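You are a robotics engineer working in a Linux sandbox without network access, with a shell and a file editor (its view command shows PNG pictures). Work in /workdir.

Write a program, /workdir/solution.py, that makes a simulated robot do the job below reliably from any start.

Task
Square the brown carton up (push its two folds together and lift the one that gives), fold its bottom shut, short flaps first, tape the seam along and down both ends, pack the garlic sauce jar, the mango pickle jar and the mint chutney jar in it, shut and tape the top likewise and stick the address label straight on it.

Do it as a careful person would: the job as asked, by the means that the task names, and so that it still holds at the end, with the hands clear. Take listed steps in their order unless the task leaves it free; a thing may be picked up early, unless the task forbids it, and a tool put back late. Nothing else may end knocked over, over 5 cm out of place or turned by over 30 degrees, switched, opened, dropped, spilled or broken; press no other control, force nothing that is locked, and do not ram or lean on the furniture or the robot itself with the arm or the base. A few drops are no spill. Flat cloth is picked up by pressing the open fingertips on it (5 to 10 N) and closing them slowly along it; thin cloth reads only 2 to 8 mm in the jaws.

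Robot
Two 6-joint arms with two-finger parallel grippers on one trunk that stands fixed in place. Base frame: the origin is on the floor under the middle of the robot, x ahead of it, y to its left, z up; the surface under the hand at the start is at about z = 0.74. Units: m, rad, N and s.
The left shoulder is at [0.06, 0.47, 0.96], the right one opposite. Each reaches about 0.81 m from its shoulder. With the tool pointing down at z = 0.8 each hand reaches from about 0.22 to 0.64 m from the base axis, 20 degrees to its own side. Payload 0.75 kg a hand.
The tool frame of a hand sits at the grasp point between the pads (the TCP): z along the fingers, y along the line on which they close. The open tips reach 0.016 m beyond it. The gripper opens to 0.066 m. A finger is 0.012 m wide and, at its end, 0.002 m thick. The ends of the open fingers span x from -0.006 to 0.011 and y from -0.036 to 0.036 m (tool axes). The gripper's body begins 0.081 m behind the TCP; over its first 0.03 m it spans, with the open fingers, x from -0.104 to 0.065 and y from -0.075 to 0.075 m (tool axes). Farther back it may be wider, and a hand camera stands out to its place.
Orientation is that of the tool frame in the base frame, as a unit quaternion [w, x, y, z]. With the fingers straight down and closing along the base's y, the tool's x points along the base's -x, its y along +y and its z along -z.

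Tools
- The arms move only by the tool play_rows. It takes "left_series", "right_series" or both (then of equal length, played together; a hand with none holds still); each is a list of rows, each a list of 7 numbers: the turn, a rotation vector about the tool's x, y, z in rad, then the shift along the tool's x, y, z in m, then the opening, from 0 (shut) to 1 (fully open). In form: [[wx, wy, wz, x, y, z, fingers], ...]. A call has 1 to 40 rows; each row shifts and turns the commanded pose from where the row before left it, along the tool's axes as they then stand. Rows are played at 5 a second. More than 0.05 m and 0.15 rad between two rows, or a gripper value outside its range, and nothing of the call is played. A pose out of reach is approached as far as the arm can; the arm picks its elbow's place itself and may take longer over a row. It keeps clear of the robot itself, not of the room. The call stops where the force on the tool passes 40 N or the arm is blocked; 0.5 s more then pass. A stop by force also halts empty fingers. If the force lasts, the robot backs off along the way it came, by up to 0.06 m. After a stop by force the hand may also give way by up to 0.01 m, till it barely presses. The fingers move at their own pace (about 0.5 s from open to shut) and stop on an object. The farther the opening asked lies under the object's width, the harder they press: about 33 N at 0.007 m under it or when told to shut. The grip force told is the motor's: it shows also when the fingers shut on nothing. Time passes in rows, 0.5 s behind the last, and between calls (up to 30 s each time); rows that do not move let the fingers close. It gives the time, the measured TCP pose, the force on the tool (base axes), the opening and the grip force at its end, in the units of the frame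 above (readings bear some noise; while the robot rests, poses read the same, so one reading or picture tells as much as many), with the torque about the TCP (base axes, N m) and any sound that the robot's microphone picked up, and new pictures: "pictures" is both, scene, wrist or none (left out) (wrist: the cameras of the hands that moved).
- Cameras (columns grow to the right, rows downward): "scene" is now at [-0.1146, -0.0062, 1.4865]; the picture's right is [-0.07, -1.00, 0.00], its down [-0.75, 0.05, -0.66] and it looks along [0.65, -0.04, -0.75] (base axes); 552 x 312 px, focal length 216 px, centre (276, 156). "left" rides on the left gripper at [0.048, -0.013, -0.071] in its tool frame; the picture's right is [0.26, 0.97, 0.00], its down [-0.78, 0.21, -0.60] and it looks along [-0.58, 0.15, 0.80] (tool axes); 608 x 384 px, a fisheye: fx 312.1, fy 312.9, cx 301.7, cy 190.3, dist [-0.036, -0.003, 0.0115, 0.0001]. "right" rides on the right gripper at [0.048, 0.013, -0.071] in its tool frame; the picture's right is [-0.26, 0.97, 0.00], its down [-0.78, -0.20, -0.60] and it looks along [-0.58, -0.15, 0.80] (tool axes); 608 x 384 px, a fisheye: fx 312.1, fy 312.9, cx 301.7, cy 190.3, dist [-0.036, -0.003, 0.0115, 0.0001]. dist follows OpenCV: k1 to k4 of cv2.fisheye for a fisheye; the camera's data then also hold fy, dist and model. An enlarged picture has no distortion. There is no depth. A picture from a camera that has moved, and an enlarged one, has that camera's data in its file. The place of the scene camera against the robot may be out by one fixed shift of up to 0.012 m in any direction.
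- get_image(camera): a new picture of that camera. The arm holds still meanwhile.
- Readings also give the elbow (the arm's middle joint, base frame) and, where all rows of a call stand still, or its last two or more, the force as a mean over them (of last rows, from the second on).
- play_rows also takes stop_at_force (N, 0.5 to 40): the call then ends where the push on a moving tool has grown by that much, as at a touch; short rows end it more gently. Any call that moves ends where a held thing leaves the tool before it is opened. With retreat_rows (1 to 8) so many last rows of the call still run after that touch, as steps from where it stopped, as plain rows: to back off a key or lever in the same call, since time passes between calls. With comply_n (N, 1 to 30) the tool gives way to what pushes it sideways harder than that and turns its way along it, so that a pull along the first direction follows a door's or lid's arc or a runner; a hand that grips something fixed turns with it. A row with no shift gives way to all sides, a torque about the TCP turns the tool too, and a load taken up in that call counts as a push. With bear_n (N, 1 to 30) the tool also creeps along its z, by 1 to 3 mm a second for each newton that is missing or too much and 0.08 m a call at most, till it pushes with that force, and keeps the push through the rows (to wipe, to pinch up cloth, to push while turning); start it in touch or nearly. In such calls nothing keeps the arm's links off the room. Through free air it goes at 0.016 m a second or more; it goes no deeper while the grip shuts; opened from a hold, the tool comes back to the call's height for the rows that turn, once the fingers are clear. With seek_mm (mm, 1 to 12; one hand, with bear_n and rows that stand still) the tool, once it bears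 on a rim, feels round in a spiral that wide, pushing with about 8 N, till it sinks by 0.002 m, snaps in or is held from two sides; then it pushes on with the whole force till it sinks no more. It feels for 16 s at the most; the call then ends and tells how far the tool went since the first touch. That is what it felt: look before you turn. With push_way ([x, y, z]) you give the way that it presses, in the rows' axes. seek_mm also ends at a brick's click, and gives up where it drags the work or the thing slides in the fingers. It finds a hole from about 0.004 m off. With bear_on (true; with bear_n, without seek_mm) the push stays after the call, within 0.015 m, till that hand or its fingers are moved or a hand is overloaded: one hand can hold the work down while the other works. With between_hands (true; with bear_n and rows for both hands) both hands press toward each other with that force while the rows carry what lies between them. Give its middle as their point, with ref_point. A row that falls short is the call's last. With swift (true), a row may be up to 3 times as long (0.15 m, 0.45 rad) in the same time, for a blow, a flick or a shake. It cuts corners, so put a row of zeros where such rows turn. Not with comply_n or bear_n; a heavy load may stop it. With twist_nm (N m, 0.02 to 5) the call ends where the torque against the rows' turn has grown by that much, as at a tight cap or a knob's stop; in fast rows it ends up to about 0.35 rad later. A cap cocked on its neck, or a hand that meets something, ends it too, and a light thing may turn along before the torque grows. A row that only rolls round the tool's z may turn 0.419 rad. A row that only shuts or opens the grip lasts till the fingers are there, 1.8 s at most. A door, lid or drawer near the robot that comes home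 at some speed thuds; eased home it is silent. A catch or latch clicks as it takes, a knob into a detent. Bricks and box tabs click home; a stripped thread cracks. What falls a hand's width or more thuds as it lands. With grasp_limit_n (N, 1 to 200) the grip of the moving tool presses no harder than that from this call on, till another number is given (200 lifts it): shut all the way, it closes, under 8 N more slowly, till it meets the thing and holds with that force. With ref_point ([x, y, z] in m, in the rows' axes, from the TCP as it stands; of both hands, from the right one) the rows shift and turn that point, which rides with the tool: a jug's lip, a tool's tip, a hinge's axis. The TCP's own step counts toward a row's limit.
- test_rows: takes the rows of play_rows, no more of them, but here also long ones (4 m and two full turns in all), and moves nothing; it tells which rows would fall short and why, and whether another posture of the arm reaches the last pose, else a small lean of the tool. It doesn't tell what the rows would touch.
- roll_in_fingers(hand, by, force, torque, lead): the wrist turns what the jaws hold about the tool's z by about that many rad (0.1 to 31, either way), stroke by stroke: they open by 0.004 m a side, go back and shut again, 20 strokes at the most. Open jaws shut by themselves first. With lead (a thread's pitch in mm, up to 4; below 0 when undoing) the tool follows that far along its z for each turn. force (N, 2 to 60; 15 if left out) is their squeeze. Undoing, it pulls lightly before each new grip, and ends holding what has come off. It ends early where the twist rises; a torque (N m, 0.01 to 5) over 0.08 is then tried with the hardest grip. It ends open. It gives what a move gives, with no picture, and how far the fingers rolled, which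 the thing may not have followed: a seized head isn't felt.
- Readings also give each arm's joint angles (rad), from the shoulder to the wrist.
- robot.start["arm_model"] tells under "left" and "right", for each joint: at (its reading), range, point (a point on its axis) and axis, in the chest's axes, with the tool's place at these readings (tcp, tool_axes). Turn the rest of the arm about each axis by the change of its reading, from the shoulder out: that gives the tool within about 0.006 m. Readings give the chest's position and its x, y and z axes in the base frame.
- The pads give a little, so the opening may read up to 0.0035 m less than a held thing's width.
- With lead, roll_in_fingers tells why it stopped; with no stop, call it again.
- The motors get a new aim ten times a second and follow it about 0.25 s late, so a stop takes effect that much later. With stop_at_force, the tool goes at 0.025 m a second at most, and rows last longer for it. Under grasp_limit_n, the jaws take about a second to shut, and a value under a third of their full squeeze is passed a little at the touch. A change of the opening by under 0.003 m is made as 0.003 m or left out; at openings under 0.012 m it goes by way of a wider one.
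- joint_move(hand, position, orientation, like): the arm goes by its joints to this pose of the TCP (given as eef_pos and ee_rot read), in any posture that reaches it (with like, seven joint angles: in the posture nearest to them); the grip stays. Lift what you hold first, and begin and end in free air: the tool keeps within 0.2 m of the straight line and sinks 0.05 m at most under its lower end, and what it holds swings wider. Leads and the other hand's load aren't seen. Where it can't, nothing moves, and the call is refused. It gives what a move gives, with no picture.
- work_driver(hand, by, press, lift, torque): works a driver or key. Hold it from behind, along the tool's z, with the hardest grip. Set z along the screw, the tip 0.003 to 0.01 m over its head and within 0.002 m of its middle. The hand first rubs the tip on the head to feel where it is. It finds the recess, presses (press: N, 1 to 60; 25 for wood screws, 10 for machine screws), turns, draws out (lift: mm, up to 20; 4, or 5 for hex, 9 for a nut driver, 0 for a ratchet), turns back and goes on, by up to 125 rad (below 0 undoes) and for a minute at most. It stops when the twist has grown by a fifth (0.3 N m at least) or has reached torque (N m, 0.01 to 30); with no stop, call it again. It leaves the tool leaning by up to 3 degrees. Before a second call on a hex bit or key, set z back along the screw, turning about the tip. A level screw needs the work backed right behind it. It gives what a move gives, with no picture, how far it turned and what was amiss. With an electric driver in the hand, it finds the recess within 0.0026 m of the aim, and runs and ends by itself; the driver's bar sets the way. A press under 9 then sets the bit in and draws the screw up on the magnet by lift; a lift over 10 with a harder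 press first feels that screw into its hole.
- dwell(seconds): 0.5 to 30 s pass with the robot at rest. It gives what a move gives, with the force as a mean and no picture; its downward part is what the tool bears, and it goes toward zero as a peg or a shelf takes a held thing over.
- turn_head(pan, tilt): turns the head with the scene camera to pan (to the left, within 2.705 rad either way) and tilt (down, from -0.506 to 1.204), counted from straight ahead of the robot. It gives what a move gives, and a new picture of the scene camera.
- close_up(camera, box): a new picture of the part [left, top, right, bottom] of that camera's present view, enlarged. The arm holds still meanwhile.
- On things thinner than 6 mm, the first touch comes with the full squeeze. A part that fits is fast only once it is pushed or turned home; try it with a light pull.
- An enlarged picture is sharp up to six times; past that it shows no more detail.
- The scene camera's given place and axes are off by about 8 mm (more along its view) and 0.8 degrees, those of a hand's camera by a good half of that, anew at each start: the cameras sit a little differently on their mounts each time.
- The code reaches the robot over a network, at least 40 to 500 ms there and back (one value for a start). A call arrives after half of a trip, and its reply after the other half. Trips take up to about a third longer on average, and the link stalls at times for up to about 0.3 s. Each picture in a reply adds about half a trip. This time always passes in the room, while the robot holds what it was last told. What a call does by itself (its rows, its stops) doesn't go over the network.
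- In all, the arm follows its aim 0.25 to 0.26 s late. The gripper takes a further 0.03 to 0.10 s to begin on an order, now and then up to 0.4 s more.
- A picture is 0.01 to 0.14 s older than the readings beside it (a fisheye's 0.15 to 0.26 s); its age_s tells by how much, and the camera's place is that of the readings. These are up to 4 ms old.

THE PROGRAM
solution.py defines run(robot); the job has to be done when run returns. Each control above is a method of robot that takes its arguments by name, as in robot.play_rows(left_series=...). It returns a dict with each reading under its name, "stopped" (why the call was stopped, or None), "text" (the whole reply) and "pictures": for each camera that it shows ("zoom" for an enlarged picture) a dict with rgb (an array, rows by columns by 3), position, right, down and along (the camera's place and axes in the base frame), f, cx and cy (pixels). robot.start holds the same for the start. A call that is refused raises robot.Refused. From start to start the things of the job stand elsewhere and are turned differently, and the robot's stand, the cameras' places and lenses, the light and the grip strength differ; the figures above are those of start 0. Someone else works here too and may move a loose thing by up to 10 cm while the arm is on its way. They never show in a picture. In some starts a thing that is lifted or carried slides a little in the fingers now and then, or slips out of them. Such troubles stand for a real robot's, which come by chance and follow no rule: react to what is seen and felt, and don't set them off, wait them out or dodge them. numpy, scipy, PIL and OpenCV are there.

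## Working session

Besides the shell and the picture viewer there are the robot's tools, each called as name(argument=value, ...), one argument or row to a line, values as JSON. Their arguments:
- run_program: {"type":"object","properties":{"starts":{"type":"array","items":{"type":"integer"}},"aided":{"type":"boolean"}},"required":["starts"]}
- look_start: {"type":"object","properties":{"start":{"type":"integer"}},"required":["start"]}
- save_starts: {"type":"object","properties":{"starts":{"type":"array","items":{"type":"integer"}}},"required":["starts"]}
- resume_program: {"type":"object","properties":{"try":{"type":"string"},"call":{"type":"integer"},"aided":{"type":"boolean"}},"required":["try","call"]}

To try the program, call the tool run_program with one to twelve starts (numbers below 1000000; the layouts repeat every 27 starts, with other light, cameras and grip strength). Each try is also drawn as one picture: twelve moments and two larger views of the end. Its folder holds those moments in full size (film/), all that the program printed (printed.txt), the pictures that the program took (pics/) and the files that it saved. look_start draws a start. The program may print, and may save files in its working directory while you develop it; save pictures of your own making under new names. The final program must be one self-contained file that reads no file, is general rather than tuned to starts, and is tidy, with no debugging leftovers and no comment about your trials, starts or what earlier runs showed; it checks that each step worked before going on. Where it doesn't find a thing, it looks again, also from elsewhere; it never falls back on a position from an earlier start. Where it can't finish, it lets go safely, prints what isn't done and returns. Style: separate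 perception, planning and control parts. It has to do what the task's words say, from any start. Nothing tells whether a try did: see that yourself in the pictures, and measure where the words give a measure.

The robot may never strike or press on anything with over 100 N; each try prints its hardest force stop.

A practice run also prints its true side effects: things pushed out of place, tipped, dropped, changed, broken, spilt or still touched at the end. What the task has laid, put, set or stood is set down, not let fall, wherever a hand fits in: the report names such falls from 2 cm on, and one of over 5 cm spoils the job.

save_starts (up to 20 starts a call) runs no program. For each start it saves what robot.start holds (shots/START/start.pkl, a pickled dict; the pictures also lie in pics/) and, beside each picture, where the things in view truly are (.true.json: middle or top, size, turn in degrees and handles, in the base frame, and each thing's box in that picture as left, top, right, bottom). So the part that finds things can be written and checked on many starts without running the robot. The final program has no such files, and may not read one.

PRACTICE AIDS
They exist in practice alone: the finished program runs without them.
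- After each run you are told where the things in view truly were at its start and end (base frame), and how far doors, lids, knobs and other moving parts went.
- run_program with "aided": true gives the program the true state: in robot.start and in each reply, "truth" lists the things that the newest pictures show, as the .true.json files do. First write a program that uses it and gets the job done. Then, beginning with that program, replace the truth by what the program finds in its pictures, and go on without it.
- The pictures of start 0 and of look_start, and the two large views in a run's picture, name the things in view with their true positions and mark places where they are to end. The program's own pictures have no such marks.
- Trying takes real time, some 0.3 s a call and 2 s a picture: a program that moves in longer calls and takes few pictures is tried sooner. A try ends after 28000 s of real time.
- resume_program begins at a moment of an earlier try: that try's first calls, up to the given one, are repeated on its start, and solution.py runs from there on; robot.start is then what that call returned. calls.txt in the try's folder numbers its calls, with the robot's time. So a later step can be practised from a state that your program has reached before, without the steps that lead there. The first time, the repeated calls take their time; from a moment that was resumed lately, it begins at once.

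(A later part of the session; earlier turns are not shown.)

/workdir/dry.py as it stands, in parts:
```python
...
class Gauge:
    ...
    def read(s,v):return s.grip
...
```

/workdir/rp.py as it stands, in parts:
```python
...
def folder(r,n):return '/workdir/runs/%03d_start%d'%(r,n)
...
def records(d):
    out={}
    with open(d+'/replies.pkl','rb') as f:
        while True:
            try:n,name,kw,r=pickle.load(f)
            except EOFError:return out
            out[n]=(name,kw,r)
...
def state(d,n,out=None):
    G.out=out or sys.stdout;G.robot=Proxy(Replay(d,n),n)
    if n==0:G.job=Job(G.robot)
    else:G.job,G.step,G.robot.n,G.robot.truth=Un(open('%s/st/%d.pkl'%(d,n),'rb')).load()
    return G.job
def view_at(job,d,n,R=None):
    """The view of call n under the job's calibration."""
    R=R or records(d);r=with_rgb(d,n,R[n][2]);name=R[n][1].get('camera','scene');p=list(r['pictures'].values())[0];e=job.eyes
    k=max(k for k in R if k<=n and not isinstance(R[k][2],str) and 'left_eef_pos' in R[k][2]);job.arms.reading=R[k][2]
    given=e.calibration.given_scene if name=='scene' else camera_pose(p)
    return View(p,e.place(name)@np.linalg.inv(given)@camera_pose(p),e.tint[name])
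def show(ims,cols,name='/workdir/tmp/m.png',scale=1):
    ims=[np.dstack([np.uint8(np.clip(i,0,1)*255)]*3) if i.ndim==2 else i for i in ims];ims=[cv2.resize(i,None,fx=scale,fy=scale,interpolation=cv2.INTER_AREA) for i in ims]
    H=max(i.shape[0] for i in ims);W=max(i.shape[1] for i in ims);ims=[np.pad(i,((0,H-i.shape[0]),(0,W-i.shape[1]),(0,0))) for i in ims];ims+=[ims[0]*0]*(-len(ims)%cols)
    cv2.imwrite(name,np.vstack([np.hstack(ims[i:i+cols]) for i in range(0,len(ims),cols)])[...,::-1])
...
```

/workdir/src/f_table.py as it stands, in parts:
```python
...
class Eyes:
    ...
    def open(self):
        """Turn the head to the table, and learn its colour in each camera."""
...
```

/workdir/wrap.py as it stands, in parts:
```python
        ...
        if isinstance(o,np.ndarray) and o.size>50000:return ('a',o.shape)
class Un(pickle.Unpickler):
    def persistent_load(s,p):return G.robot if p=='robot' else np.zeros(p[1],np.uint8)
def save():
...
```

```bash
cd /workdir; sed -n '/^class Lid/,$p' src/d_plan.py; grep -n "GUN\|ROLLER" src/d_plan.py src/c_space.py src/a_geometry.py| head -40
```

```text
class Lid:
    """Hand poses for work on the upper end of the standing carton. Its frame lies in the middle of the rim."""

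    # The tape's way, in stretches: the roller's place along and over the lid, the handle's rise, and the push along and upward.
    SHOWN = [(0.0, 0.1, 55, 0, 0)]
    COME = [(0.16, 0.05, 115, 0, 0), (0.136, -0.052, 122, 0, 0)]
    UP = [(0.1207, z, 122 - 45 * (z + 0.052), -4.5, 0) for z in np.linspace(-0.052, -0.007, 6)]
    ROUND = [(0.134, 0.003, 112, 0, 0), (0.126, 0.031, 100, 0, 0), (0.1, 0.029, 85, 0, 0)]
    TOP = [(x, 0.014, 64 + 210 * x, 0, -7.5 - 10 * x) for x in np.linspace(0.1, -0.1, 11)]
    OVER = [(-0.118, 0.02, 36, 0, 0), (-0.133, 0.012, 28, 0, 0), (-0.133, -0.009, 28, 0, 0)]
    DOWN = ([(-0.1207, -0.009, 28, 4.5, 0), (-0.13, -0.01, 28, 0, 0), (-0.13, -0.026, 28, 0, 0)]
            + [(-0.1207, z, 28, 4.5, 0) for z in (-0.027, -0.037, -0.047)])
    LEAVE = [(-0.138, -0.044, 34, 0, 0), (-0.17, 0.05, 50, 0, 0)]
    STROKE = COME + UP + ROUND + TOP + OVER + DOWN + LEAVE
    TACKS = 4

    def __init__(self, carton, half_turn=False):
        self.carton = carton.but(K=carton.K @ pose([0, 0, 0], rot(Z, 180 * half_turn)))
        self.T = self.carton.K @ pose(HALF[2] * Z, np.eye(3))

    def blocks(self, angles):
        return self.carton.but(upper=angles).blocks()

    @staticmethod
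    def on_flap(side, angle, radius):
        """A point on the outer face of a flap that is folded by this angle, and the face's normal."""
        out, t = OUTWARD[side], np.radians(angle)
        hinge = out * (HALF[1 - side % 2] - CARD / 2) - Z * CARD * (side % 2)
        normal = out * np.cos(t) + Z * np.sin(t)
        return hinge + radius * (Z * np.cos(t) - out * np.sin(t)) + normal * CARD / 2, normal

    def touch(self, point, normal, R, finger=0.0):
        return self.T @ put([0, finger, TIP], point + normal * 0.006 * abs(R[:, 0] @ normal), R)

    def fold(self, side, angles, flip, last, radius=0.052):
        """Fingertips that lead a flap through these angles, always nearly square to it, from a pose clear of it."""
        out, poses = OUTWARD[side], []
        for angle, gap in [(angles[0], 0.04)] + [(a, 0.0) for a in angles]:
            point, normal = self.on_flap(side, angle, radius)
            poses.append(self.touch(point + gap * normal, normal, axes(lean(-out, np.interp(angle, [0, 60, 90], [78, 30, last])), x=flip * out)))
        return poses

    def hook(self, flip, rise):
        """Poses, openings, pushes and flap angles as one finger holds the right flap down and the other leads the far flap over it."""
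        held = (0.076, 0.023, -0.002)
        keys = [((0.076, 0.023, z), (0.088, z + 0.02), 14, (0, -push), 0) for z, push in ((0.11, 0), (0.04, 0), (-0.002, 8))]
        for angle, radius in ((0, 0.031), (20, 0.034), (40, 0.037), (55, 0.039), (68, 0.04)):
            point, normal = self.on_flap(FAR, angle, radius)
            keys.append((held, point[1:], 14 - angle / 3.5, -0.3 / radius * normal[1:] * [0.6, 1] - [0, 11], angle))
        keys += [(held, (0.069, 0.036), 5, (0, -6), 36)]
        keys += [((x, y, z), (y + 0.049, z + 0.036), 5, (0, 0), 36) for x, y, z in ((0.08, 0.023, 0.009), (0.092, 0.017, 0.024), (0.094, 0.012, 0.11))]
        poses, grips = [], []
        for inner, outer, yaw, _, _ in keys:
            z = lean(-heading(yaw), 90 - rise)
            span = np.r_[0, np.subtract(outer, inner[1:])]
            span[0] = -(span @ z) / z[0]
            gap = min(np.linalg.norm(span), JAW)
            poses.append(self.T @ put([0, -flip * gap / 2, TIP], inner, axes(z, y=flip * span)))
            grips.append(gap / JAW)
        return poses, grips, np.array([self.T[:3, 1:3] @ key[3] for key in keys]), [key[4] for key in keys]

    def shut(self, flip, rise, yaw):
        """Poses and flap angles as the shut fingers, coming from the right, lead the far flap down and leave it."""
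        R = axes(lean(-heading(yaw), 90 - rise), y=flip * rot(Z, yaw) @ Y)
        poses, angles = [], (25, 25, 40, 55, 70, 85, 100, 55)
        for angle, gap in zip(angles, (0.04, 0.012, 0, 0, 0, 0, 0, 0.05)):
            point, normal = self.on_flap(FAR, angle, 0.054)
            poses.append(self.touch(point + gap * normal + X * 0.012 * (angle / 90) ** 2, normal, R))
        return poses, angles

    def holds(self, spots, turns, above):
        """Choices of open fingertips over and on the lid, leaning this many degrees round from its length."""
        choices = []
        for (x, y), turn, slant, flip in itertools.product(spots, turns, (25, 40, 50, 60), (1, -1)):
            R = axes(lean(heading(turn), slant), y=flip * heading(turn + 90))
            choices.append(([self.touch(np.array([x, y, CARD / 2 + h]), Z, R) for h in (above, 0.0)], 0.005 * slant, (x, y, turn, slant, flip)))
        return choices

    def stroke(self, grip, keys):
        """Poses of the hand that leads the gun through these keys of its way, and the roller's pushes."""
        poses = [self.T @ put(ROLLER, [x, 0, z], rot(Y, rise) @ np.column_stack([X, Z, -Y])) @ grip for x, z, rise, _, _ in keys]
        return poses, [self.T[:3, :3] @ [along, 0, up] for *_, along, up in keys]


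def plan_gun(gun, grip, blocks):
    """The right hand's way down to the gun's handle; a little askew where the wrist would be at its end."""
    choices = []
    for askew in (0, -4, 4, -8, 8, -12, 12):
        T = gun @ grip
        T = turned(T, rot(Z, askew), T[:3, 3])
        above = turned(T, rot(gun[:3, 1], -18), T[:3, 3])
        choices.append(([shifted(above, 0.11 * Z), shifted(T, 0.03 * Z), T], 0.03 * abs(askew), askew))
    return best_way(find_ways("right", choices, 0.75, blocks), "the tape gun's place")


def plan_gun_aside(gun, blocks):
    """A place for the gun that is farther from the carton."""
    places = [pose([x, min(gun[1, 3] - 0.06, -0.535), GUN_HEIGHT], rot(Z, yaw)) for x in (0.42, 0.45) for yaw in (-10, 0, 10)]
    return max(places, key=lambda T: merit_of(lambda: [plan_gun(T, GUN_GRIP, blocks)]))


def plan_shorts(carton, blocks):
    """Ways for folding both short flaps down and leaving them."""
    lid, angles = Lid(carton), (0, 15, 30, 45, 60, 75, 90, 102, 75, 55)
    work = [lid.blocks((0, a, 0, a)) for a in (0, *angles, 55)]
    ways = []
    for hand, side in zip(HANDS, (LEFT, RIGHT)):
        strokes = {note: lid.fold(side, angles, *note) for note in itertools.product((1, -1), (15, 24))}
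        choices = [(poses + [shifted(poses[-1], 0.08 * Z)], 0.02 * (note[1] - 15), note) for note, poses in strokes.items()]
        ways.append(find_ways(hand, choices, 0.8, blocks, work))
    return best_pair([ways])


def plan_hooks(carton, blocks):
    """Ways for starting both long flaps over the short ones; their notes are the pushes."""
    ways = []
    for hand in HANDS:
        lid, found = Lid(carton, hand == "left"), []
        for flip, rise in itertools.product((1, -1), (33, 38, 43)):
            poses, grips, pushes, angles = lid.hook(flip, rise)
            work = [lid.blocks((a, 60 if i < 2 else 90, a, 90)) for i, a in enumerate(angles)]
            found += find_ways(hand, [(poses, 0.01 * (rise - 33), pushes)], grips, blocks, work)
        ways.append(best_first(found))
    return best_pair([ways])


def plan_longs(carton, blocks):
    """Ways for folding both long flaps down and leaving them."""
    ways = []
    for hand in HANDS:
        lid, found = Lid(carton, hand == "left"), []
        for note in itertools.product((1, -1), (35, 45), (0, 15, 30)):
            poses, angles = lid.shut(*note)
            found += find_ways(hand, [(poses, 0.005 * abs(note[2] - 20), note)], 0.0, blocks, [lid.blocks((a, 90, a, 90)) for a in angles])
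        ways.append(best_first(found))
    return best_pair([ways])


def plan_taping(carton, grip, blocks):
    """The gun hand's way, and the other hand's ways for holding the flaps shut at first and the carton still at last."""
    lid = Lid(carton)
    flat, keys = lid.blocks(SHUT), lid.SHOWN + lid.STROKE
    strokes = find_ways("right", [(lid.stroke(grip, keys)[0], 0, None)], 0.33, blocks, [flat] * len(keys), held_balls(grip, GUN_BALLS))
    stroke, top = best_way(strokes, "lead the gun over the carton"), keys.index(lid.TOP[0])
    first = [(p, cost + 0.01 * abs(note[2]), note) for p, cost, note in lid.holds([(-0.035, 0), (-0.06, 0)], (-15, 0, 15), 0.09)]
    last = lid.holds([(x, y) for x in (-0.04, 0.0, 0.03) for y in (0.02, 0.05)], (-110, -90, -70, -50), 0.04)
    return (stroke, way_beside(find_ways("left", first, 1.0, blocks, [flat] * 2), np.vstack(stroke.balls[1:top + lid.TACKS])),
            way_beside(find_ways("left", last, 1.0, blocks, [flat] * 2), np.vstack(stroke.balls[top + len(lid.TOP) - 1:])))


# The label's frame lies in its middle: x from its free end to the feeder, z out of its printed side.
LABEL = np.array([0.1, 0.062])
LABEL_PINCH = np.array([0.016 - LABEL[0] / 2, 0, 0])


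def on_label(label, pitch, flip, offset=(0, 0, 0)):
    """The tool's pose with the fingertips above and under the label's free end, pointing along it and down by this pitch."""
    return label @ put([0, 0, TIP], LABEL_PINCH + offset, axes(lean(X, 90 - pitch), y=flip * Z))


def plan_peel(label, blocks):
    """The left hand's ways to the label's free end, and up and back with it."""
    choices = []
    for pitch, flip in itertools.product((20, 26, 32), (1, -1)):
        steps = [(pitch, -0.06, 0.04), (pitch, -0.03, 0.002), (pitch, 0, 0), (pitch + 5, 0.003, 0.02), (pitch + 10, 0.006, 0.05), (pitch + 10, 0.0, 0.11)]
        choices.append(([on_label(label, p, flip, (x, 0, z)) for p, x, z in steps], 0.02 * pitch, (pitch, flip)))
    return best_way(find_ways("left", choices, 0.45, blocks), "the label")


def plan_label(carton, flip, blocks):
    """The left hand's way for laying the label on the lid and letting go, and the right hand's for pressing it on."""
    lid, best = Lid(carton), []
    flat = lid.blocks(SHUT)
    steps = ((0.006, 0.09), (0.006, 0.05), (0.005, 0.035), (0.003, 0.022), (0.001, 0.011), (0.001, 0.014), (-0.03, 0.024), (-0.06, 0.07))
    for side in (0.033, -0.033):
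        place = lid.T @ pose([0, side, CARD / 2], np.eye(3))
        lays = find_ways("left", [([on_label(place, 22, flip, (x, 0, z)) for x, z in steps], 0, place)], [0] * 5 + [0.2] * 3, blocks, [flat] * len(steps))
        choices = []
        for turn, slant, way in itertools.product((90, 120, 150, 180), (15, 30), (1, -1)):
            R = axes(lean(heading(turn), slant), x=way * heading(turn))
            spots = [(0.03, 0.05), (0.03, 0.0), (0.03, 0.012), (0.0, 0.012), (0.0, 0.0)]
            spots += [(x, h) for x, h in ((0.0, 0.012), (-0.033, 0.015), (-0.033, 0.0), (-0.033, 0.05))]
            choices.append(([lid.touch(np.array([x, side, CARD / 2 + h]), Z, R) for x, h in spots], 0.01 * slant, (turn, slant, way)))
        presses = find_ways("right", choices, 0.45, blocks, [flat] * 9)
        for lay, press in itertools.product(lays[:2], presses[:12]):
            gap = ball_gap(np.vstack(lay.balls[4:]), np.vstack(press.balls[:5]))
            best.append((min(lay.merit, press.merit, gap / 0.02), lay, press))
    merit, lay, press = max(best, key=lambda b: b[0], default=(-1, None, None))
    if merit < -0.3:
        raise Trouble("the hands find no way to put the label on")
    return lay, press


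# ======================================================================
# Planning: where to put the carton
# ======================================================================

def merit_of(*plans):
    """The least merit among the ways that these plans give; -1 if one of them gives none."""
    least = 1.0
    for plan in plans:
        try:
            least = min(least, min((way.merit for way in plan()), default=-1.0))
        except Trouble:
            least = -1.0
        if least < 0:
            break
    return least


def places_round(carton, wish, roll, blocks, edge, overhang):
    """Resting states of the carton round a wished place (x, y, yaw), each with its cost; those with room, the cheapest first."""
    found, shape = [], carton.placed((0, 0), 0, roll)
    for turn in (0, -7, 7, -14, 14, -22, 22):
        state = shape.but(K=turned(shape.K, rot(Z, wish[2] + turn), np.zeros(3)))
        block = state.block()
        skin = apply(block.T, SKIN * block.half)
        skin = skin[skin[:, 2] < TABLE + 0.02]
        for dx, dy in itertools.product(np.arange(-0.045, 0.091, 0.015), np.arange(-0.135, 0.076, 0.015)):
            middle = np.array([wish[0] + dx, wish[1] + dy, 0])
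            if skin[:, 0].min() + middle[0] > edge - overhang:
                room = min(b.distance(skin + middle).min() for b in blocks)
                if room > 0.01:
                    found.append((2 * np.hypot(dx, dy) + 0.005 * abs(turn) + 5 * max(0.025 - room, 0), state.but(K=shifted(state.K, middle))))
    return sorted(found, key=lambda place: place[0])


def best_place(places, merit, enough, most=40):
    """The first of these places that has enough merit, else the best of those tried; and its merit. Places next to poor ones are passed over."""
    tried, best = [], (-1.0, 0.0, None)
    for cost, carton in places:
        if any(value < enough - 0.15 and apart(carton.K, other.K)[0] < 0.02 and apart(carton.K, other.K)[1] < 0.15 for value, _, other in tried):
            continue
        tried.append((merit(carton), cost, carton))
        best = max(tried, key=lambda t: min(t[0], enough) - 0.2 * t[1] - (t[0] <= 0))
        if tried[-1][0] >= enough or len(tried) >= (most if best[0] > 0.5 * enough else 3 * most):
            break
    return best[2], best[0]


def path_merit(path, blocks):
    """1 if the carton passes these blocks with room to spare, under 0 if it comes against them."""
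    needed = min(path[0].room(blocks) - 0.003, 0.003)
    return min((min(carton.room(blocks) for carton in path[1:]) - needed) / 0.007, 1.0)


def plan_move(carton, goal, blocks):
    """The ways of the hands that bring the carton to a goal: sliding it, or rolling it up on to its far end."""
    path = carton.path_to(goal, 0 if carton.stands() or carton.flat() else -90)
    merit = path_merit(path, blocks)
    if merit <= 0:
        raise Trouble("something is in the carton's way")
    if carton.flat():
        ways = plan_sliding(path, blocks)
    else:
        flaps, asides = ((8 + NEAR, 8 + FAR), (0.0, 0.04, 0.08)) if carton.stands() else ((4 + NEAR,), (0.0,))
        ways = [best_way(plan_pinch(path, flaps, asides, blocks), "move the carton")]
    for way in ways:
        way.merit = min(way.merit, merit)
    return ways


class Station:
    """Where a kind of work on the carton goes well (x, y, yaw), the plans that it takes, and how far the carton may jut over the table's edge."""

    def __init__(self, wish, plans, enough, overhang, upright=True):
        self.wish, self.plans, self.enough, self.overhang, self.upright = wish, plans, enough, overhang, upright

    def merit(self, carton, blocks, edge=0.0):
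        """How well the work can be done on the carton where it is."""
        if carton.stands() != self.upright or carton.corners()[..., 0].min() < edge - self.overhang - 0.012:
            return -1.0
        carton = carton.but(square=90.0) if self.upright else carton
        return merit_of(*(functools.partial(plan, carton, blocks) for plan in self.plans))

    def place(self, carton, blocks, edge):
        """The state to bring the carton to, and its merit."""
        roll = 0 if carton.stands() else -90 if carton.flat() else 180

        def merit(goal):
            work = self.merit(goal.upright(), blocks)
            return work if work <= 0 else min(work, 2 * merit_of(lambda: plan_move(carton, goal, blocks)))

        return best_place(places_round(carton, self.wish, roll, blocks, edge, self.overhang), merit, self.enough)


def plan_raising(carton, blocks):
    """A way for standing the carton up after it has been squared where it lies."""
    tube = carton.but(square=86.0, K=shifted(carton.K, 0.015 * carton.K[:3, 0])).rested()
    return plan_pinch(tube.path_to(tube.placed(FOLDING.wish, FOLDING.wish[2], 180), -90), (4 + NEAR,), (0.0,), blocks[:1])[:1]


SQUARING = Station((0.455, -0.11, -77), (plan_squaring, plan_raising), 0.3, 0.0, upright=False)
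FOLDING = Station((0.375, -0.06, -92), (plan_shorts, plan_hooks, plan_longs), 0.24, -0.005)
TAPING = Station((0.385, -0.125, -39), [lambda carton, blocks, g=g: plan_taping(carton, g, blocks) for g in (DROOPED_GRIP, GUN_GRIP)], 0.45, 0.03)
PACKING = Station((0.41, -0.18, -75), (plan_packing,), 0.5, 0.01)


def plan_turning(carton, blocks, edge):
    """The state to lay the carton on its side in, so that it can then be stood on its other end."""
    def merit(goal):
        path, upright = carton.path_to(goal, -90), goal.placed(PACKING.wish, PACKING.wish[2], 180)
        room = path_merit(path, blocks)
        return room if room <= 0 else min(room, merit_of(lambda: plan_roll(path, blocks), lambda: plan_move(goal, upright, blocks[:1])))

    goal, value = best_place(places_round(carton, (0.43, -0.14, -60), -90, blocks, edge, 0.02), merit, 0.25, 10)
    if value <= 0:
        raise Trouble("there is no room to turn the carton over")
    return goal


def plan_views(hand, mount, target, blocks, other, count=8):
    """Postures, as unlike each other as can be, in which a hand's camera looks at a target; in an order that is quick to pass."""
    rng, found = np.random.default_rng(1), []
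    for _ in range(5000):
        look = rot(Z, rng.uniform(0, 360)) @ lean(X, rng.uniform(0, 55))
        along = unit(look + rng.normal(size=3) * 0.1)
        camera = pose(target - look * rng.uniform(0.24, 0.36), rot(along, rng.uniform(0, 360)) @ axes(along, x=X + 0.01 * Y))
        for q in postures(hand, camera @ np.linalg.inv(mount)):
            if ease(hand, q) > 0.15:
                balls = arm_balls(hand, q, 1.0)
                if min(room_gap(balls, blocks), own_gap(hand, balls), ball_gap(balls, other)) > 0.06:
                    found.append(q)
        if len(found) >= 150:
            break
    if len(found) < count:
        raise Trouble(f"the {hand} hand finds no room to look at the carton")
    found, picked = np.array(found), [0]
    while len(picked) < count:
        picked.append(np.linalg.norm((found[:, None] - found[picked]) * [3, 3, 2, 1, 1.5, 0.6], axis=2).min(axis=1).argmax())
    views, left = [postures(hand, HOME[hand])[0]], list(found[picked])
    while left:
        views.append(left.pop(int(np.argmin([np.abs(q - views[-1]).sum() for q in left]))))
    return views[1:]
src/d_plan.py:116:ROLLER, GUN_WEIGHT = np.array([0.1415, -0.0505, 0.0]), 4.5
src/d_plan.py:117:GUN_BALLS = np.array([[0.035 + 0.03 * np.cos(t), 0.008 + 0.03 * np.sin(t), 0, 0.031] for t in np.radians(np.arange(0, 360, 60))]
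src/d_plan.py:120:GUN_GRIP, GUN_HEIGHT = pose([-0.04, -0.017, -0.007], axes(lean(X, 35), y=-Y)), TABLE + 0.029
src/d_plan.py:121:DROOPED_GRIP = turned(GUN_GRIP, rot(Y, -13), GUN_GRIP[:3, 3])
src/d_plan.py:127:    return [Post(apply(gun, [0.035, 0.008, TABLE - GUN_HEIGHT]), 0.056, 0.052), standing(apply(gun, [-0.088, -0.017, 0]), yaw, [0.13, 0.022, 0.046]),
src/d_plan.py:472:        poses = [self.T @ put(ROLLER, [x, 0, z], rot(Y, rise) @ np.column_stack([X, Z, -Y])) @ grip for x, z, rise, _, _ in keys]
src/d_plan.py:489:    places = [pose([x, min(gun[1, 3] - 0.06, -0.535), GUN_HEIGHT], rot(Z, yaw)) for x in (0.42, 0.45) for yaw in (-10, 0, 10)]
src/d_plan.py:490:    return max(places, key=lambda T: merit_of(lambda: [plan_gun(T, GUN_GRIP, blocks)]))
src/d_plan.py:534:    strokes = find_ways("right", [(lid.stroke(grip, keys)[0], 0, None)], 0.33, blocks, [flat] * len(keys), held_balls(grip, GUN_BALLS))
src/d_plan.py:686:TAPING = Station((0.385, -0.125, -39), [lambda carton, blocks, g=g: plan_taping(carton, g, blocks) for g in (DROOPED_GRIP, GUN_GRIP)], 0.45, 0.03)
```

```bash
cd /workdir; cat src/b_control.py
```

```text
from a_geometry import *

# ======================================================================
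# Control
# ======================================================================

ROW_SHIFT, ROW_TURN, ROWS_PER_CALL = 0.049, 0.147, 40


def read_pose(reading, hand):
    w, x, y, z = reading[hand + "_ee_rot"]
    return pose(reading[hand + "_eef_pos"], Rotation.from_quat([x, y, z, w]).as_matrix())


class Arm:
    """What one arm has been told, where it is meant to be, its joints' zero errors and the state of their friction."""

    def __init__(self, hand):
        self.hand = hand
        self.command = None
        self.aim = None
        self.way = np.zeros(6)
        self.trim = np.zeros(6)
        self.zero = np.zeros(6)
        self.opening = 1.0
        self.hold(None)

    def hold(self, name, load=None, burden=None):
        """Note what the hand holds, the balls that fill it, and its weight with the spot where that acts."""
        self.holds, self.load, self.burden = name, load, burden

    def command_for(self, q):
        """The pose to command so that the joints come to rest at q."""
        self.way = np.clip(self.way + (q - self.aim) / 0.002, -1, 1)
        self.aim = q
        sag, band = joint_lag(self.hand, q)
        if self.burden:
            weight, spot = self.burden
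            sag -= weight * jacobian(self.hand, q, spot)[2] / JOINT_STIFFNESS
        wanted = q - self.zero - sag + self.way * band - self.trim
        return forward(self.hand, np.clip(wanted, JOINT_LOW + 0.005, JOINT_HIGH - 0.005))


class Arms:
    """Moves both arms along joint paths and makes up for their sag and friction."""

    def __init__(self, robot):
        self.robot = robot
        self.reading = robot.start
        self.arm = {h: Arm(h) for h in HANDS}
        self.heard = []
        for h in HANDS:
            self.arm[h].opening = min(1.0, self.gap(h) / JAW)
            self.anchor(h)

    # ---- readings

    def take(self, reply):
        if "left_eef_pos" in reply:
            self.reading = reply
        for sounds in re.findall(r"heard: (.*)", reply["text"]):
            self.heard += sounds.split(", ")
        return reply

    def read_joints(self, hand):
        return np.array(self.reading[hand + "_joint angles"])[[0, 1, 3, 4, 5, 6]]

    def joints(self, hand):
        return self.read_joints(hand) + self.arm[hand].zero

    def pose(self, hand):
        return forward(hand, self.joints(hand))

    def set_zero(self, hand, zero):
        arm = self.arm[hand]
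        arm.aim, arm.zero = arm.aim + zero - arm.zero, zero

    def spot(self, hand, spot):
        return apply(self.pose(hand), spot)

    def aim(self, hand):
        return forward(hand, self.arm[hand].aim)

    def miss(self, hand):
        """From where the tool is meant to be to where it is."""
        return self.pose(hand)[:3, 3] - self.aim(hand)[:3, 3]

    def held(self):
        return [arm.holds for arm in self.arm.values()]

    def gap(self, hand):
        return self.reading[hand + "_finger_gap"]

    # ---- motion

    def anchor(self, hand):
        """Make the arm's commanded pose known again by sending it to where it is."""
        arm, T, q = self.arm[hand], read_pose(self.reading, hand), self.read_joints(hand)
        x, y, z, w = Rotation.from_matrix(T[:3, :3]).as_quat()
        try:
            self.take(self.robot.joint_move(hand=hand, position=T[:3, 3].tolist(), orientation=[w, x, y, z], like=np.insert(q, 2, 0.0).tolist()))
        except self.robot.Refused:
            pass
        arm.command, arm.aim, arm.way = T, self.joints(hand), np.zeros(6)

    def play(self, paths, **options):
        """Play lists of (joint angles, opening), one for each moving hand."""
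        rows, steps_of_rows = {h: [] for h in paths}, []
        for i in range(max(map(len, paths.values()))):
            steps = {h: path[min(i, len(path) - 1)] for h, path in paths.items()}
            goals = {h: self.arm[h].command_for(q) for h, (q, _) in steps.items()}
            spans = [apart(self.arm[h].command, T) for h, T in goals.items()]
            parts = int(max(max(d / ROW_SHIFT, a / ROW_TURN) for d, a in spans)) + 1
            steps_of_rows += [i] * parts
            for h, goal in goals.items():
                arm = self.arm[h]
                arm.opening = float(np.clip(steps[h][1], 0, 1))
                for k in range(parts):
                    T = blend(arm.command, goal, 1 / (parts - k))
                    D = np.linalg.inv(arm.command) @ T
                    rows[h].append([*rot_log(D[:3, :3]).tolist(), *D[:3, 3].tolist(), arm.opening])
                    arm.command = T
        for i in range(0, len(steps_of_rows), ROWS_PER_CALL):
            series = {h + "_series": r[i:i + ROWS_PER_CALL] for h, r in rows.items()}
            reply = self.take(self.robot.play_rows(**series, **options))
            if reply["stopped"] or "out of reach" in reply["text"]:
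                row = self._judge_stop(reply["stopped"] or "a pose was out of reach", paths)
                step = steps_of_rows[min(i + row, len(steps_of_rows) - 1)]
                return self.play({h: path[min(step, len(path) - 1):] for h, path in paths.items()}, **options)

    def _judge_stop(self, reason, hands):
        """The row to go on from, if it is only that something has left fingers which were not meant to hold it."""
        for h in hands:
            self.anchor(h)
        row = re.search(r"row (\d+)", reason)
        if not row or "left the tool" not in reason:
            raise Halted(reason.split(";")[0])
        for h in hands:
            if self.arm[h].holds and OTHER[h] + " hand" not in reason:
                lost = self.arm[h].holds
                self.arm[h].hold(None)
                raise Slipped(f"the {lost} has slipped out of the {h} hand")
        return int(row[1])

    def solve(self, hand, poses):
        """The joint path through these poses from the arm's present aim."""
        q, path = self.arm[hand].aim, []
        for T in poses:
            q = inverse(hand, drawn_in(hand, T), q)
            if not within_limits(q, 0.0):
                raise Trouble(f"the {hand} hand cannot reach {T[:3, 3].round(3)}")
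            path.append(q)
        return path

    def bearing(self, hand, poses, forces, spot=(0, 0, TIP)):
        """The poses to lead the soft arm through so that a spot of the tool, stopped at the poses given, presses with these forces."""
        forces = np.broadcast_to(forces, (len(poses), 3))
        return [forward(hand, q + force @ jacobian(hand, q, spot)[:3] / JOINT_STIFFNESS) for q, force in zip(self.solve(hand, poses), forces)]

    def follow(self, left=None, right=None, grips=None, **options):
        """Lead the hands through lists of poses, a row for each; grips holds an opening or a list of them."""
        paths = {}
        for h, poses in zip(HANDS, (left, right)):
            grip = (grips or {}).get(h)
            if poses is None and grip is None:
                continue
            qs = self.solve(h, poses) if poses is not None else [self.arm[h].aim]
            grip = self.arm[h].opening if grip is None else grip
            paths[h] = list(zip(qs, np.broadcast_to(grip, len(qs))))
        self.play(paths, **options)

    def move(self, left=None, right=None, speed=0.2, grips=None, **options):
        """Move the hands along straight lines, so that they arrive together."""
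        goals = {h: [T] for h, T in zip(HANDS, (left, right)) if T is not None}
        self.trace(**goals, speed=speed, grips=grips, **options)

    def trace(self, left=None, right=None, speed=0.2, grips=None, **options):
        """Lead the hands through lists of poses of equal length, on straight lines between them; grips may hold such lists too."""
        ways = {h: [self.aim(h)] + list(poses) for h, poses in zip(HANDS, (left, right)) if poses is not None}
        lines, marks = {h: [] for h in ways}, [0]
        for i in range(len(next(iter(ways.values()))) - 1):
            spans = [apart(w[i], w[i + 1]) for w in ways.values()]
            n = int(max(max(d * 5 / speed, a / 0.13) for d, a in spans)) + 1
            for h, w in ways.items():
                lines[h] += [blend(w[i], w[i + 1], (k + 1) / n) for k in range(n)]
            marks.append(marks[-1] + n)
        grips = {h: g if np.isscalar(g) else np.interp(np.arange(marks[-1]) + 1, marks, [self.arm[h].opening, *g])
                 for h, g in (grips or {}).items()}
        self.follow(**lines, grips=grips, **options)

    def swing(self, left=None, right=None, grips=None):
        """Move the arms by their joints, through lists of joint angles."""
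        paths = {}
        for h, stops in zip(HANDS, (left, right)):
            if stops is None:
                continue
            q, path = self.arm[h].aim, []
            self.arm[h].trim = np.zeros(6)
            for goal in stops:
                samples = [forward(h, q + (goal - q) * t) for t in np.linspace(0, 1, 11)]
                pace = max(max(d / 0.04, a / 0.13) for d, a in map(apart, samples, samples[1:])) * 10
                n = int(max(pace, np.abs(goal - q).max() / 0.2)) + 1
                path += [q + (goal - q) * (i + 1) / n for i in range(n)]
                q = goal
            paths[h] = [(q, (grips or {}).get(h, self.arm[h].opening)) for q in path]
        self.play(paths)

    def grip(self, left=None, right=None, **options):
        wanted = {h: g for h, g in zip(HANDS, (left, right)) if g is not None}
        self.play({h: [(self.arm[h].aim, g)] for h, g in wanted.items()}, **options)

    def settle(self, hand, back=0.01 * Z, within=0.0015, along=None, tries=4):
        """Bring a hand in free air to its aim: learn what it misses by, draw back and come again."""
        arm, goal = self.arm[hand], self.aim(hand)
        for _ in range(tries):
            miss = self.miss(hand)
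            if (np.linalg.norm(miss) if along is None else abs(miss @ along)) < within:
                return True
            arm.trim += 0.7 * (self.joints(hand) - arm.aim)
            self.follow(**{hand: [shifted(goal, back * k) for k in (1, 0.4, 0)]})
        return False

    def grasp(self, hand, name, least, most, load=None, burden=None):
        """Shut the fingers on a thing whose width lies between these bounds."""
        opening = self.arm[hand].opening
        self.grip(**{hand: 0.0})
        if not least <= self.gap(hand) <= most:
            self.grip(**{hand: opening})
            raise Trouble(f"the {hand} hand has missed the {name}")
        self.arm[hand].hold(name, load, burden)

    def release(self, hand, opening):
        self.arm[hand].hold(None)
        self.grip(**{hand: opening})

    def dwell(self, seconds):
        self.take(self.robot.dwell(seconds=seconds))

    def rest(self, *hands):
        """Let hands stay where they are, held by their joints' friction and pressing on nothing."""
        for h in hands:
            self.arm[h].aim, self.arm[h].way = self.joints(h), np.zeros(6)
        self.play({h: [(self.arm[h].aim, self.arm[h].opening)] for h in hands})
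```

```bash
cd /workdir; for n in 221 223; do sed -n '/== packing/,$p' runs/085_start$n/log.txt | sed 's/ lo\[[0-9, ]*\]//; s/z\[.*\]//; s/  */ /g' | cut -c1-170 | head -32; echo; done; cat tmp/r8.py; cat tmp/h_hook.py
```

```text
 460 978 == packing the jars
 460 978 > bring PACKING
 460 978 > take_jar left mint chutney jar 20
 460 978 > start l:120:1.00
 463 982 find_jar mint chutney jar left (379 142 749) moved 0.1 | TRUE (382 143 782) y-101.0 tilt0 
 465 984 find_jar mint chutney jar left (380 144 749) moved 2.1 | TRUE (382 143 782) y-101.0 tilt0 
 467 988 grasp left mint chutney jar gap 0.0398 miss (1 -0 -0) 
 468 990 > stand_jar left (261 0 740) 20
 475 1005 > take_jar right mint chutney jar 16
 475 1005 > start r:30:1.00
 478 1013 find_jar mint chutney jar right (260 1 740) moved 1.4 | TRUE (261 0 773) y-160.0 tilt0 
 480 1014 find_jar mint chutney jar right (260 0 740) moved 0.6 | TRUE (261 0 773) y-160.0 tilt0 
 482 1018 grasp right mint chutney jar gap 0.0398 miss (1 1 1) 
 483 1020 > start r:(16,array([0.3732,-0.1869,0.7437]),0.012:2.20
 499 1042 PRINT Trouble in packing the jars: the mint chutney jar is not to be seen in the carton
 499 1042 > recover
 499 1042 > withdraw right
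 503 1052 find_jar garlic sauce jar None (408 298 749) moved 0.0 | TRUE (414 300 782) y-101.0 tilt0 
 504 1052 find_jar mango pickle jar None (394 220 749) moved 0.4 | TRUE (398 222 782) y-101.0 tilt0 
 508 1052 PRINT Trouble in packing the jars: the mint chutney jar is not to be seen
 508 1052 > recover
 509 1052 find_jar garlic sauce jar None (408 298 749) moved 0.0 | TRUE (414 300 782) y-101.0 tilt0 
 510 1052 find_jar mango pickle jar None (394 220 749) moved 0.1 | TRUE (398 222 782) y-101.0 tilt0 
 514 1052 PRINT Trouble in packing the jars: the mint chutney jar is not to be seen
 514 1052 stop

 375 794 == packing the jars
 375 794 > bring PACKING
 375 794 > take_jar left mint chutney jar 20
 375 794 > start l:120:1.00
 377 798 find_jar mint chutney jar left (382 222 749) moved 1.0 | TRUE (392 221 782) y-56.0 tilt0 
 379 800 find_jar mint chutney jar left (383 221 749) moved 1.6 | TRUE (392 221 782) y-56.0 tilt0 
 381 804 grasp left mint chutney jar gap 0.0402 miss (-0 2 -2) 
 382 805 > stand_jar left (253 0 740) 20
 391 824 > take_jar right mint chutney jar 16
 391 824 > start r:45:0.92
 394 835 find_jar mint chutney jar right (248 -3 740) moved 5.4 | TRUE (259 -3 773) y-132.0 tilt0 
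 397 838 find_jar mint chutney jar right (249 -3 740) moved 0.8 | TRUE (259 -3 773) y-132.0 tilt0 
 399 842 grasp right mint chutney jar gap 0.0421 miss (-1 -1 -0) 
 400 844 > start r:(16,array([0.3636,-0.1739,0.7437]),0.012:2.20
 409 860 PRINT Trouble in packing the jars: the mint chutney jar is not to be seen in the carton
 409 860 > recover
 409 860 > withdraw right
 413 870 find_jar garlic sauce jar None (291 353 749) moved 0.1 | TRUE (302 353 782) y-56.0 tilt0 
 414 870 find_jar mango pickle jar None (337 287 749) moved 0.1 | TRUE (347 287 782) y-56.0 tilt0 
 418 870 PRINT Trouble in packing the jars: the mint chutney jar is not to be seen
 418 870 > recover
 419 870 find_jar garlic sauce jar None (291 353 749) moved 0.0 | TRUE (302 353 782) y-56.0 tilt0 
 420 870 find_jar mango pickle jar None (337 287 749) moved 0.0 | TRUE (347 287 782) y-56.0 tilt0 
 424 870 PRINT Trouble in packing the jars: the mint chutney jar is not to be seen
 424 870 > recover
 425 870 find_jar garlic sauce jar None (291 353 749) moved 0.2 | TRUE (302 353 782) y-56.0 tilt0 
 426 870 find_jar mango pickle jar None (337 287 749) moved 0.0 | TRUE (347 287 782) y-56.0 tilt0 
 430 870 PRINT Trouble in packing the jars: the mint chutney jar is not to be seen
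 430 870 stop

import sys;sys.path.insert(0,'/workdir')
from rp import *
def gun_views(r,n):
    d=folder(r,n);R=records(d);L=open(d+'/log.txt').read().split('\n')
    ks=[int(l.split()[0]) for l in L if ' gun_grip ' in l or 'grasp right tape gun' in l]
    ks=[k+1 if R[k][0]!='get_image' else k for k in ks]
    st=max(k for k in map(lambda f:int(f[:-4]),os.listdir(d+'/st')) if k<=ks[0]);job=state(d,st)
    for k in ks:
        v=view_at(job,d,k);T=job.arms.pose('right');t=R[k][2].get('truth') or job.arms.reading['truth'];TG=true_gun(t,T@np.linalg.inv(GUN_GRIP))
        yield k,job,v,T,TG
def overlay(v,TG,col,im=None):
    im=v.rgb.copy() if im is None else im
    for P in GUN_LOOK.pieces+[drum(ROLLER[:2],0.012,-0.025,0.025),drum((0.0347,0.008),0.055,-0.024,0.022)]:
        _,p,_=Hull(P).outline(v,TG[None])
        for x,y in v.project(apply(TG,p)).round().astype(int):im[y,x]=col
    return im
if __name__=='__main__':
    ims=[]
    for k,job,v,T,TG in gun_views(85,int(sys.argv[1])):
        print(k,TG is not None)
        if k in map(int,sys.argv[2:]):ims.append(overlay(v,TG,(0,255,255)))
    show(ims,2)
def traced(name):
    f=getattr(Job,name)
    def g(s,*a,**k):
        G.lid=getattr(G,'lid',0)+1
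        try:return f(s,*a,**k)
        finally:G.lid-=1
    setattr(Job,name,g)
for n in ('hook_longs','fold_longs'):traced(n)
watch(Arms,'follow',lambda s,r,*a,**k:lidline(s) if getattr(G,'lid',0) and (k.get('left') is not None and k.get('right') is not None) else None)
```

```bash
cd /workdir/tmp; cat > r12.py <<'E'
import sys;sys.path.insert(0,'/workdir')
from rp import *
ims=[]
for n,a,b,st in((221,497,499,None),(223,407,409,None)):
    d=folder(85,n);R=records(d);st=max(k for k in map(lambda f:int(f[:-4]),os.listdir(d+'/st')) if k<=a);job=state(d,st)
    for k in range(a-6,b+1):
        r=R[k][2];print(k,R[k][0],R[k][1].get('camera'),r.get('stopped'),r.get('right_finger_gap'),[(t['name'],t['centre'],t['tilt']) for t in r.get('truth',[]) if 'mint' in t['name']])
        if r['pictures'] and k>=b-1:ims.append(view_at(job,d,k).rgb)
show(ims,2)
E
python3 r12.py; grep -n "def plan_packing" -A32 ../src/d_plan.py; grep -n "JAR_\|def jar_grip" ../src/d_plan.py | head -20
```

```text
359:def plan_packing(carton, blocks, spot=None, held_at=None):
360-    """The right hand's ways down to three spots in the carton, or to one of them. Near the ends, the jar is tipped to make room for the hand."""
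361-    poses, halves = carton.panels()
362-    walls = [Block(poses[i], 2 * halves[i]) for i in (0, 1, 2, 3, 8, 9, 10, 11)]
363-    ways, packed = [], []
364-    for i, (x, y, side) in enumerate(((0.0, 0.034, -1), (0.05, 0.033, 1), (-0.05, 0.033, 1))):
365-        foot, choices = np.array([x, side * y, CARD * (1.5 if x else 0.5) - HALF[2]]), []
366-        slants = () if spot not in (i, None) else (held_at,) if held_at else (16, 20, 24)
367-        for turn, slant, tip in itertools.product((20, 25, 30) if x else (-20, -10, 0, 10, 20), slants, (6, 10) if x else (0,)):
368-            J = carton.K @ pose(foot, rot(Y, -tip * np.sign(x)) @ rot(Z, -side * (90 + turn * (np.sign(x) or 1))))
369-            T = J @ jar_grip(slant)
370-            room = min(room_gap(hand_balls(shifted(T, h * Z), 0.9), walls) for h in (0, 0.02, 0.04, 0.06))
371-            choices.append(([shifted(T, h * Z) for h in (0.19, 0.1, 0.0)], 0.01 * tip - 100 * room, (slant, apply(carton.K, foot), round(room, 4), turn, tip)))
372-        ways += find_ways("right", choices, 0.9, blocks, [packed] * 3, tight=[packed] * 3)[:1]
373-        packed = packed + [jar_post(apply(carton.K, foot))]
374-    if len(ways) < (3 if spot is None else 1):
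375-        raise Trouble("the hand cannot reach into the carton")
376-    return ways
377-
378-
379-def plan_relay(spots, slant, blocks):
380-    """Of these spots, a free one where the left hand can stand a jar and the right hand can take it at this slant."""
381-    spots = [p for p in spots if room_gap(np.array([[*(p + 0.02 * Z), JAR_RADIUS]]), blocks) > 0.03]
382-    best = (0.0, None)
383-    for p in sorted(spots, key=lambda p: max(np.linalg.norm(p - s) for s in SHOULDER.values()))[:25]:
384-        best = max(best, (merit_of(lambda: plan_jar("left", p, 20, blocks)[:1], lambda: plan_jar("right", p, slant, blocks)[:1]), p), key=lambda b: b[0])
385-        if best[0] > 0.7:
386-            break
387-    if best[1] is None:
388-        raise Trouble("there is no spot where a jar can change hands")
389-    return best[1]
390-
391-
131:JAR_RADIUS, JAR_HEIGHT = 0.024, 0.066
132:JAR_BALLS = np.array([[0, 0, z, JAR_RADIUS] for z in (0.018, 0.046)])
135:def jar_grip(slant):
137:    return put([0, 0, 0.008], (JAR_HEIGHT - 0.014) * Z, axes(lean(-X, slant), x=X))
141:    return Post(foot, JAR_RADIUS, JAR_HEIGHT)
381:    spots = [p for p in spots if room_gap(np.array([[*(p + 0.02 * Z), JAR_RADIUS]]), blocks) > 0.03]Traceback (most recent call last):
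  File "/workdir/tmp/r12.py", line 5, in <module>
    d=folder(85,n);R=records(d);st=max(k for k in map(lambda f:int(f[:-4]),os.listdir(d+'/st')) if k<=a);job=state(d,st)
                                                                                                             ~~~~~^^^^^^
  File "/workdir/rp.py", line 40, in state
    else:G.job,G.step,G.robot.n,G.robot.truth=Un(open('%s/st/%d.pkl'%(d,n),'rb')).load()
                                              ~~~~~~~~~~~~~~~~~~~~~~~~~~~~~~~~~~~~~~~~^^
AttributeError: Can't get attribute 'GripGauge' on <module 'sol' from '/workdir/build/sol.py'>
```

View /workdir/tmp/m.png

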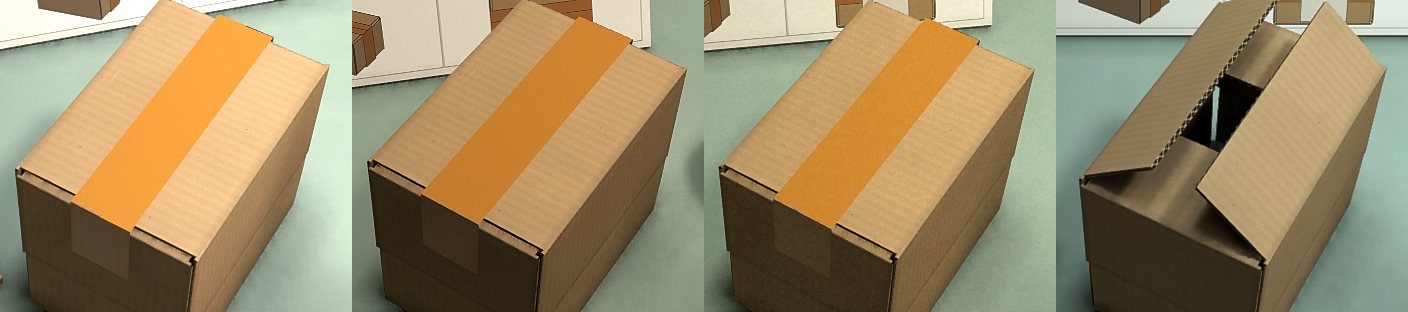

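```bash
cd /workdir; python3 - <<'E'
s=open('wrap.py').read()
s=s.replace("""class Un(pickle.Unpickler):
""","""class Gone:pass
class Un(pickle.Unpickler):
    def find_class(s,m,n):
        try:return super().find_class(m,n)
        except AttributeError:return Gone
""")
open('wrap.py','w').write(s)
E
cd tmp; python3 r12.py
```

```text
491 play_rows None None 0.0388 [('mint chutney jar', [0.371, -0.191, 0.825], 5)]
492 play_rows None None 0.0388 [('mint chutney jar', [0.37, -0.19, 0.824], 5)]
493 play_rows None None 0.0388 [('mint chutney jar', [0.368, -0.189, 0.825], 5)]
494 play_rows None None 0.0388 [('mint chutney jar', [0.369, -0.188, 0.826], 5)]
495 play_rows None None 0.0388 [('mint chutney jar', [0.37, -0.188, 0.778], 5)]
496 play_rows None None 0.0598 [('mint chutney jar', [0.367, -0.189, 0.777], 0)]
497 play_rows None None 0.0598 [('mint chutney jar', [0.367, -0.189, 0.777], 0)]
498 get_image right None None [('mint chutney jar', [0.367, -0.189, 0.777], 0)]
499 close_up scene None None [('mint chutney jar', [0.367, -0.189, 0.777], 0)]
401 play_rows None None 0.0389 [('mint chutney jar', [0.374, -0.173, 0.964], 3)]
402 close_up scene None None [('mint chutney jar', [0.373, -0.173, 0.963], 3)]
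403 play_rows None None 0.0389 [('mint chutney jar', [0.373, -0.174, 0.962], 3)]
404 play_rows None None 0.0389 [('mint chutney jar', [0.374, -0.175, 0.824], 3)]
405 play_rows None None 0.0389 [('mint chutney jar', [0.374, -0.175, 0.777], 3)]
406 play_rows None None 0.0597 [('mint chutney jar', [0.372, -0.176, 0.777], 0)]
407 play_rows None None 0.0597 [('mint chutney jar', [0.372, -0.176, 0.777], 0)]
408 get_image right None None [('mint chutney jar', [0.372, -0.176, 0.777], 0)]
409 close_up scene None None [('mint chutney jar', [0.372, -0.176, 0.777], 0)]
```

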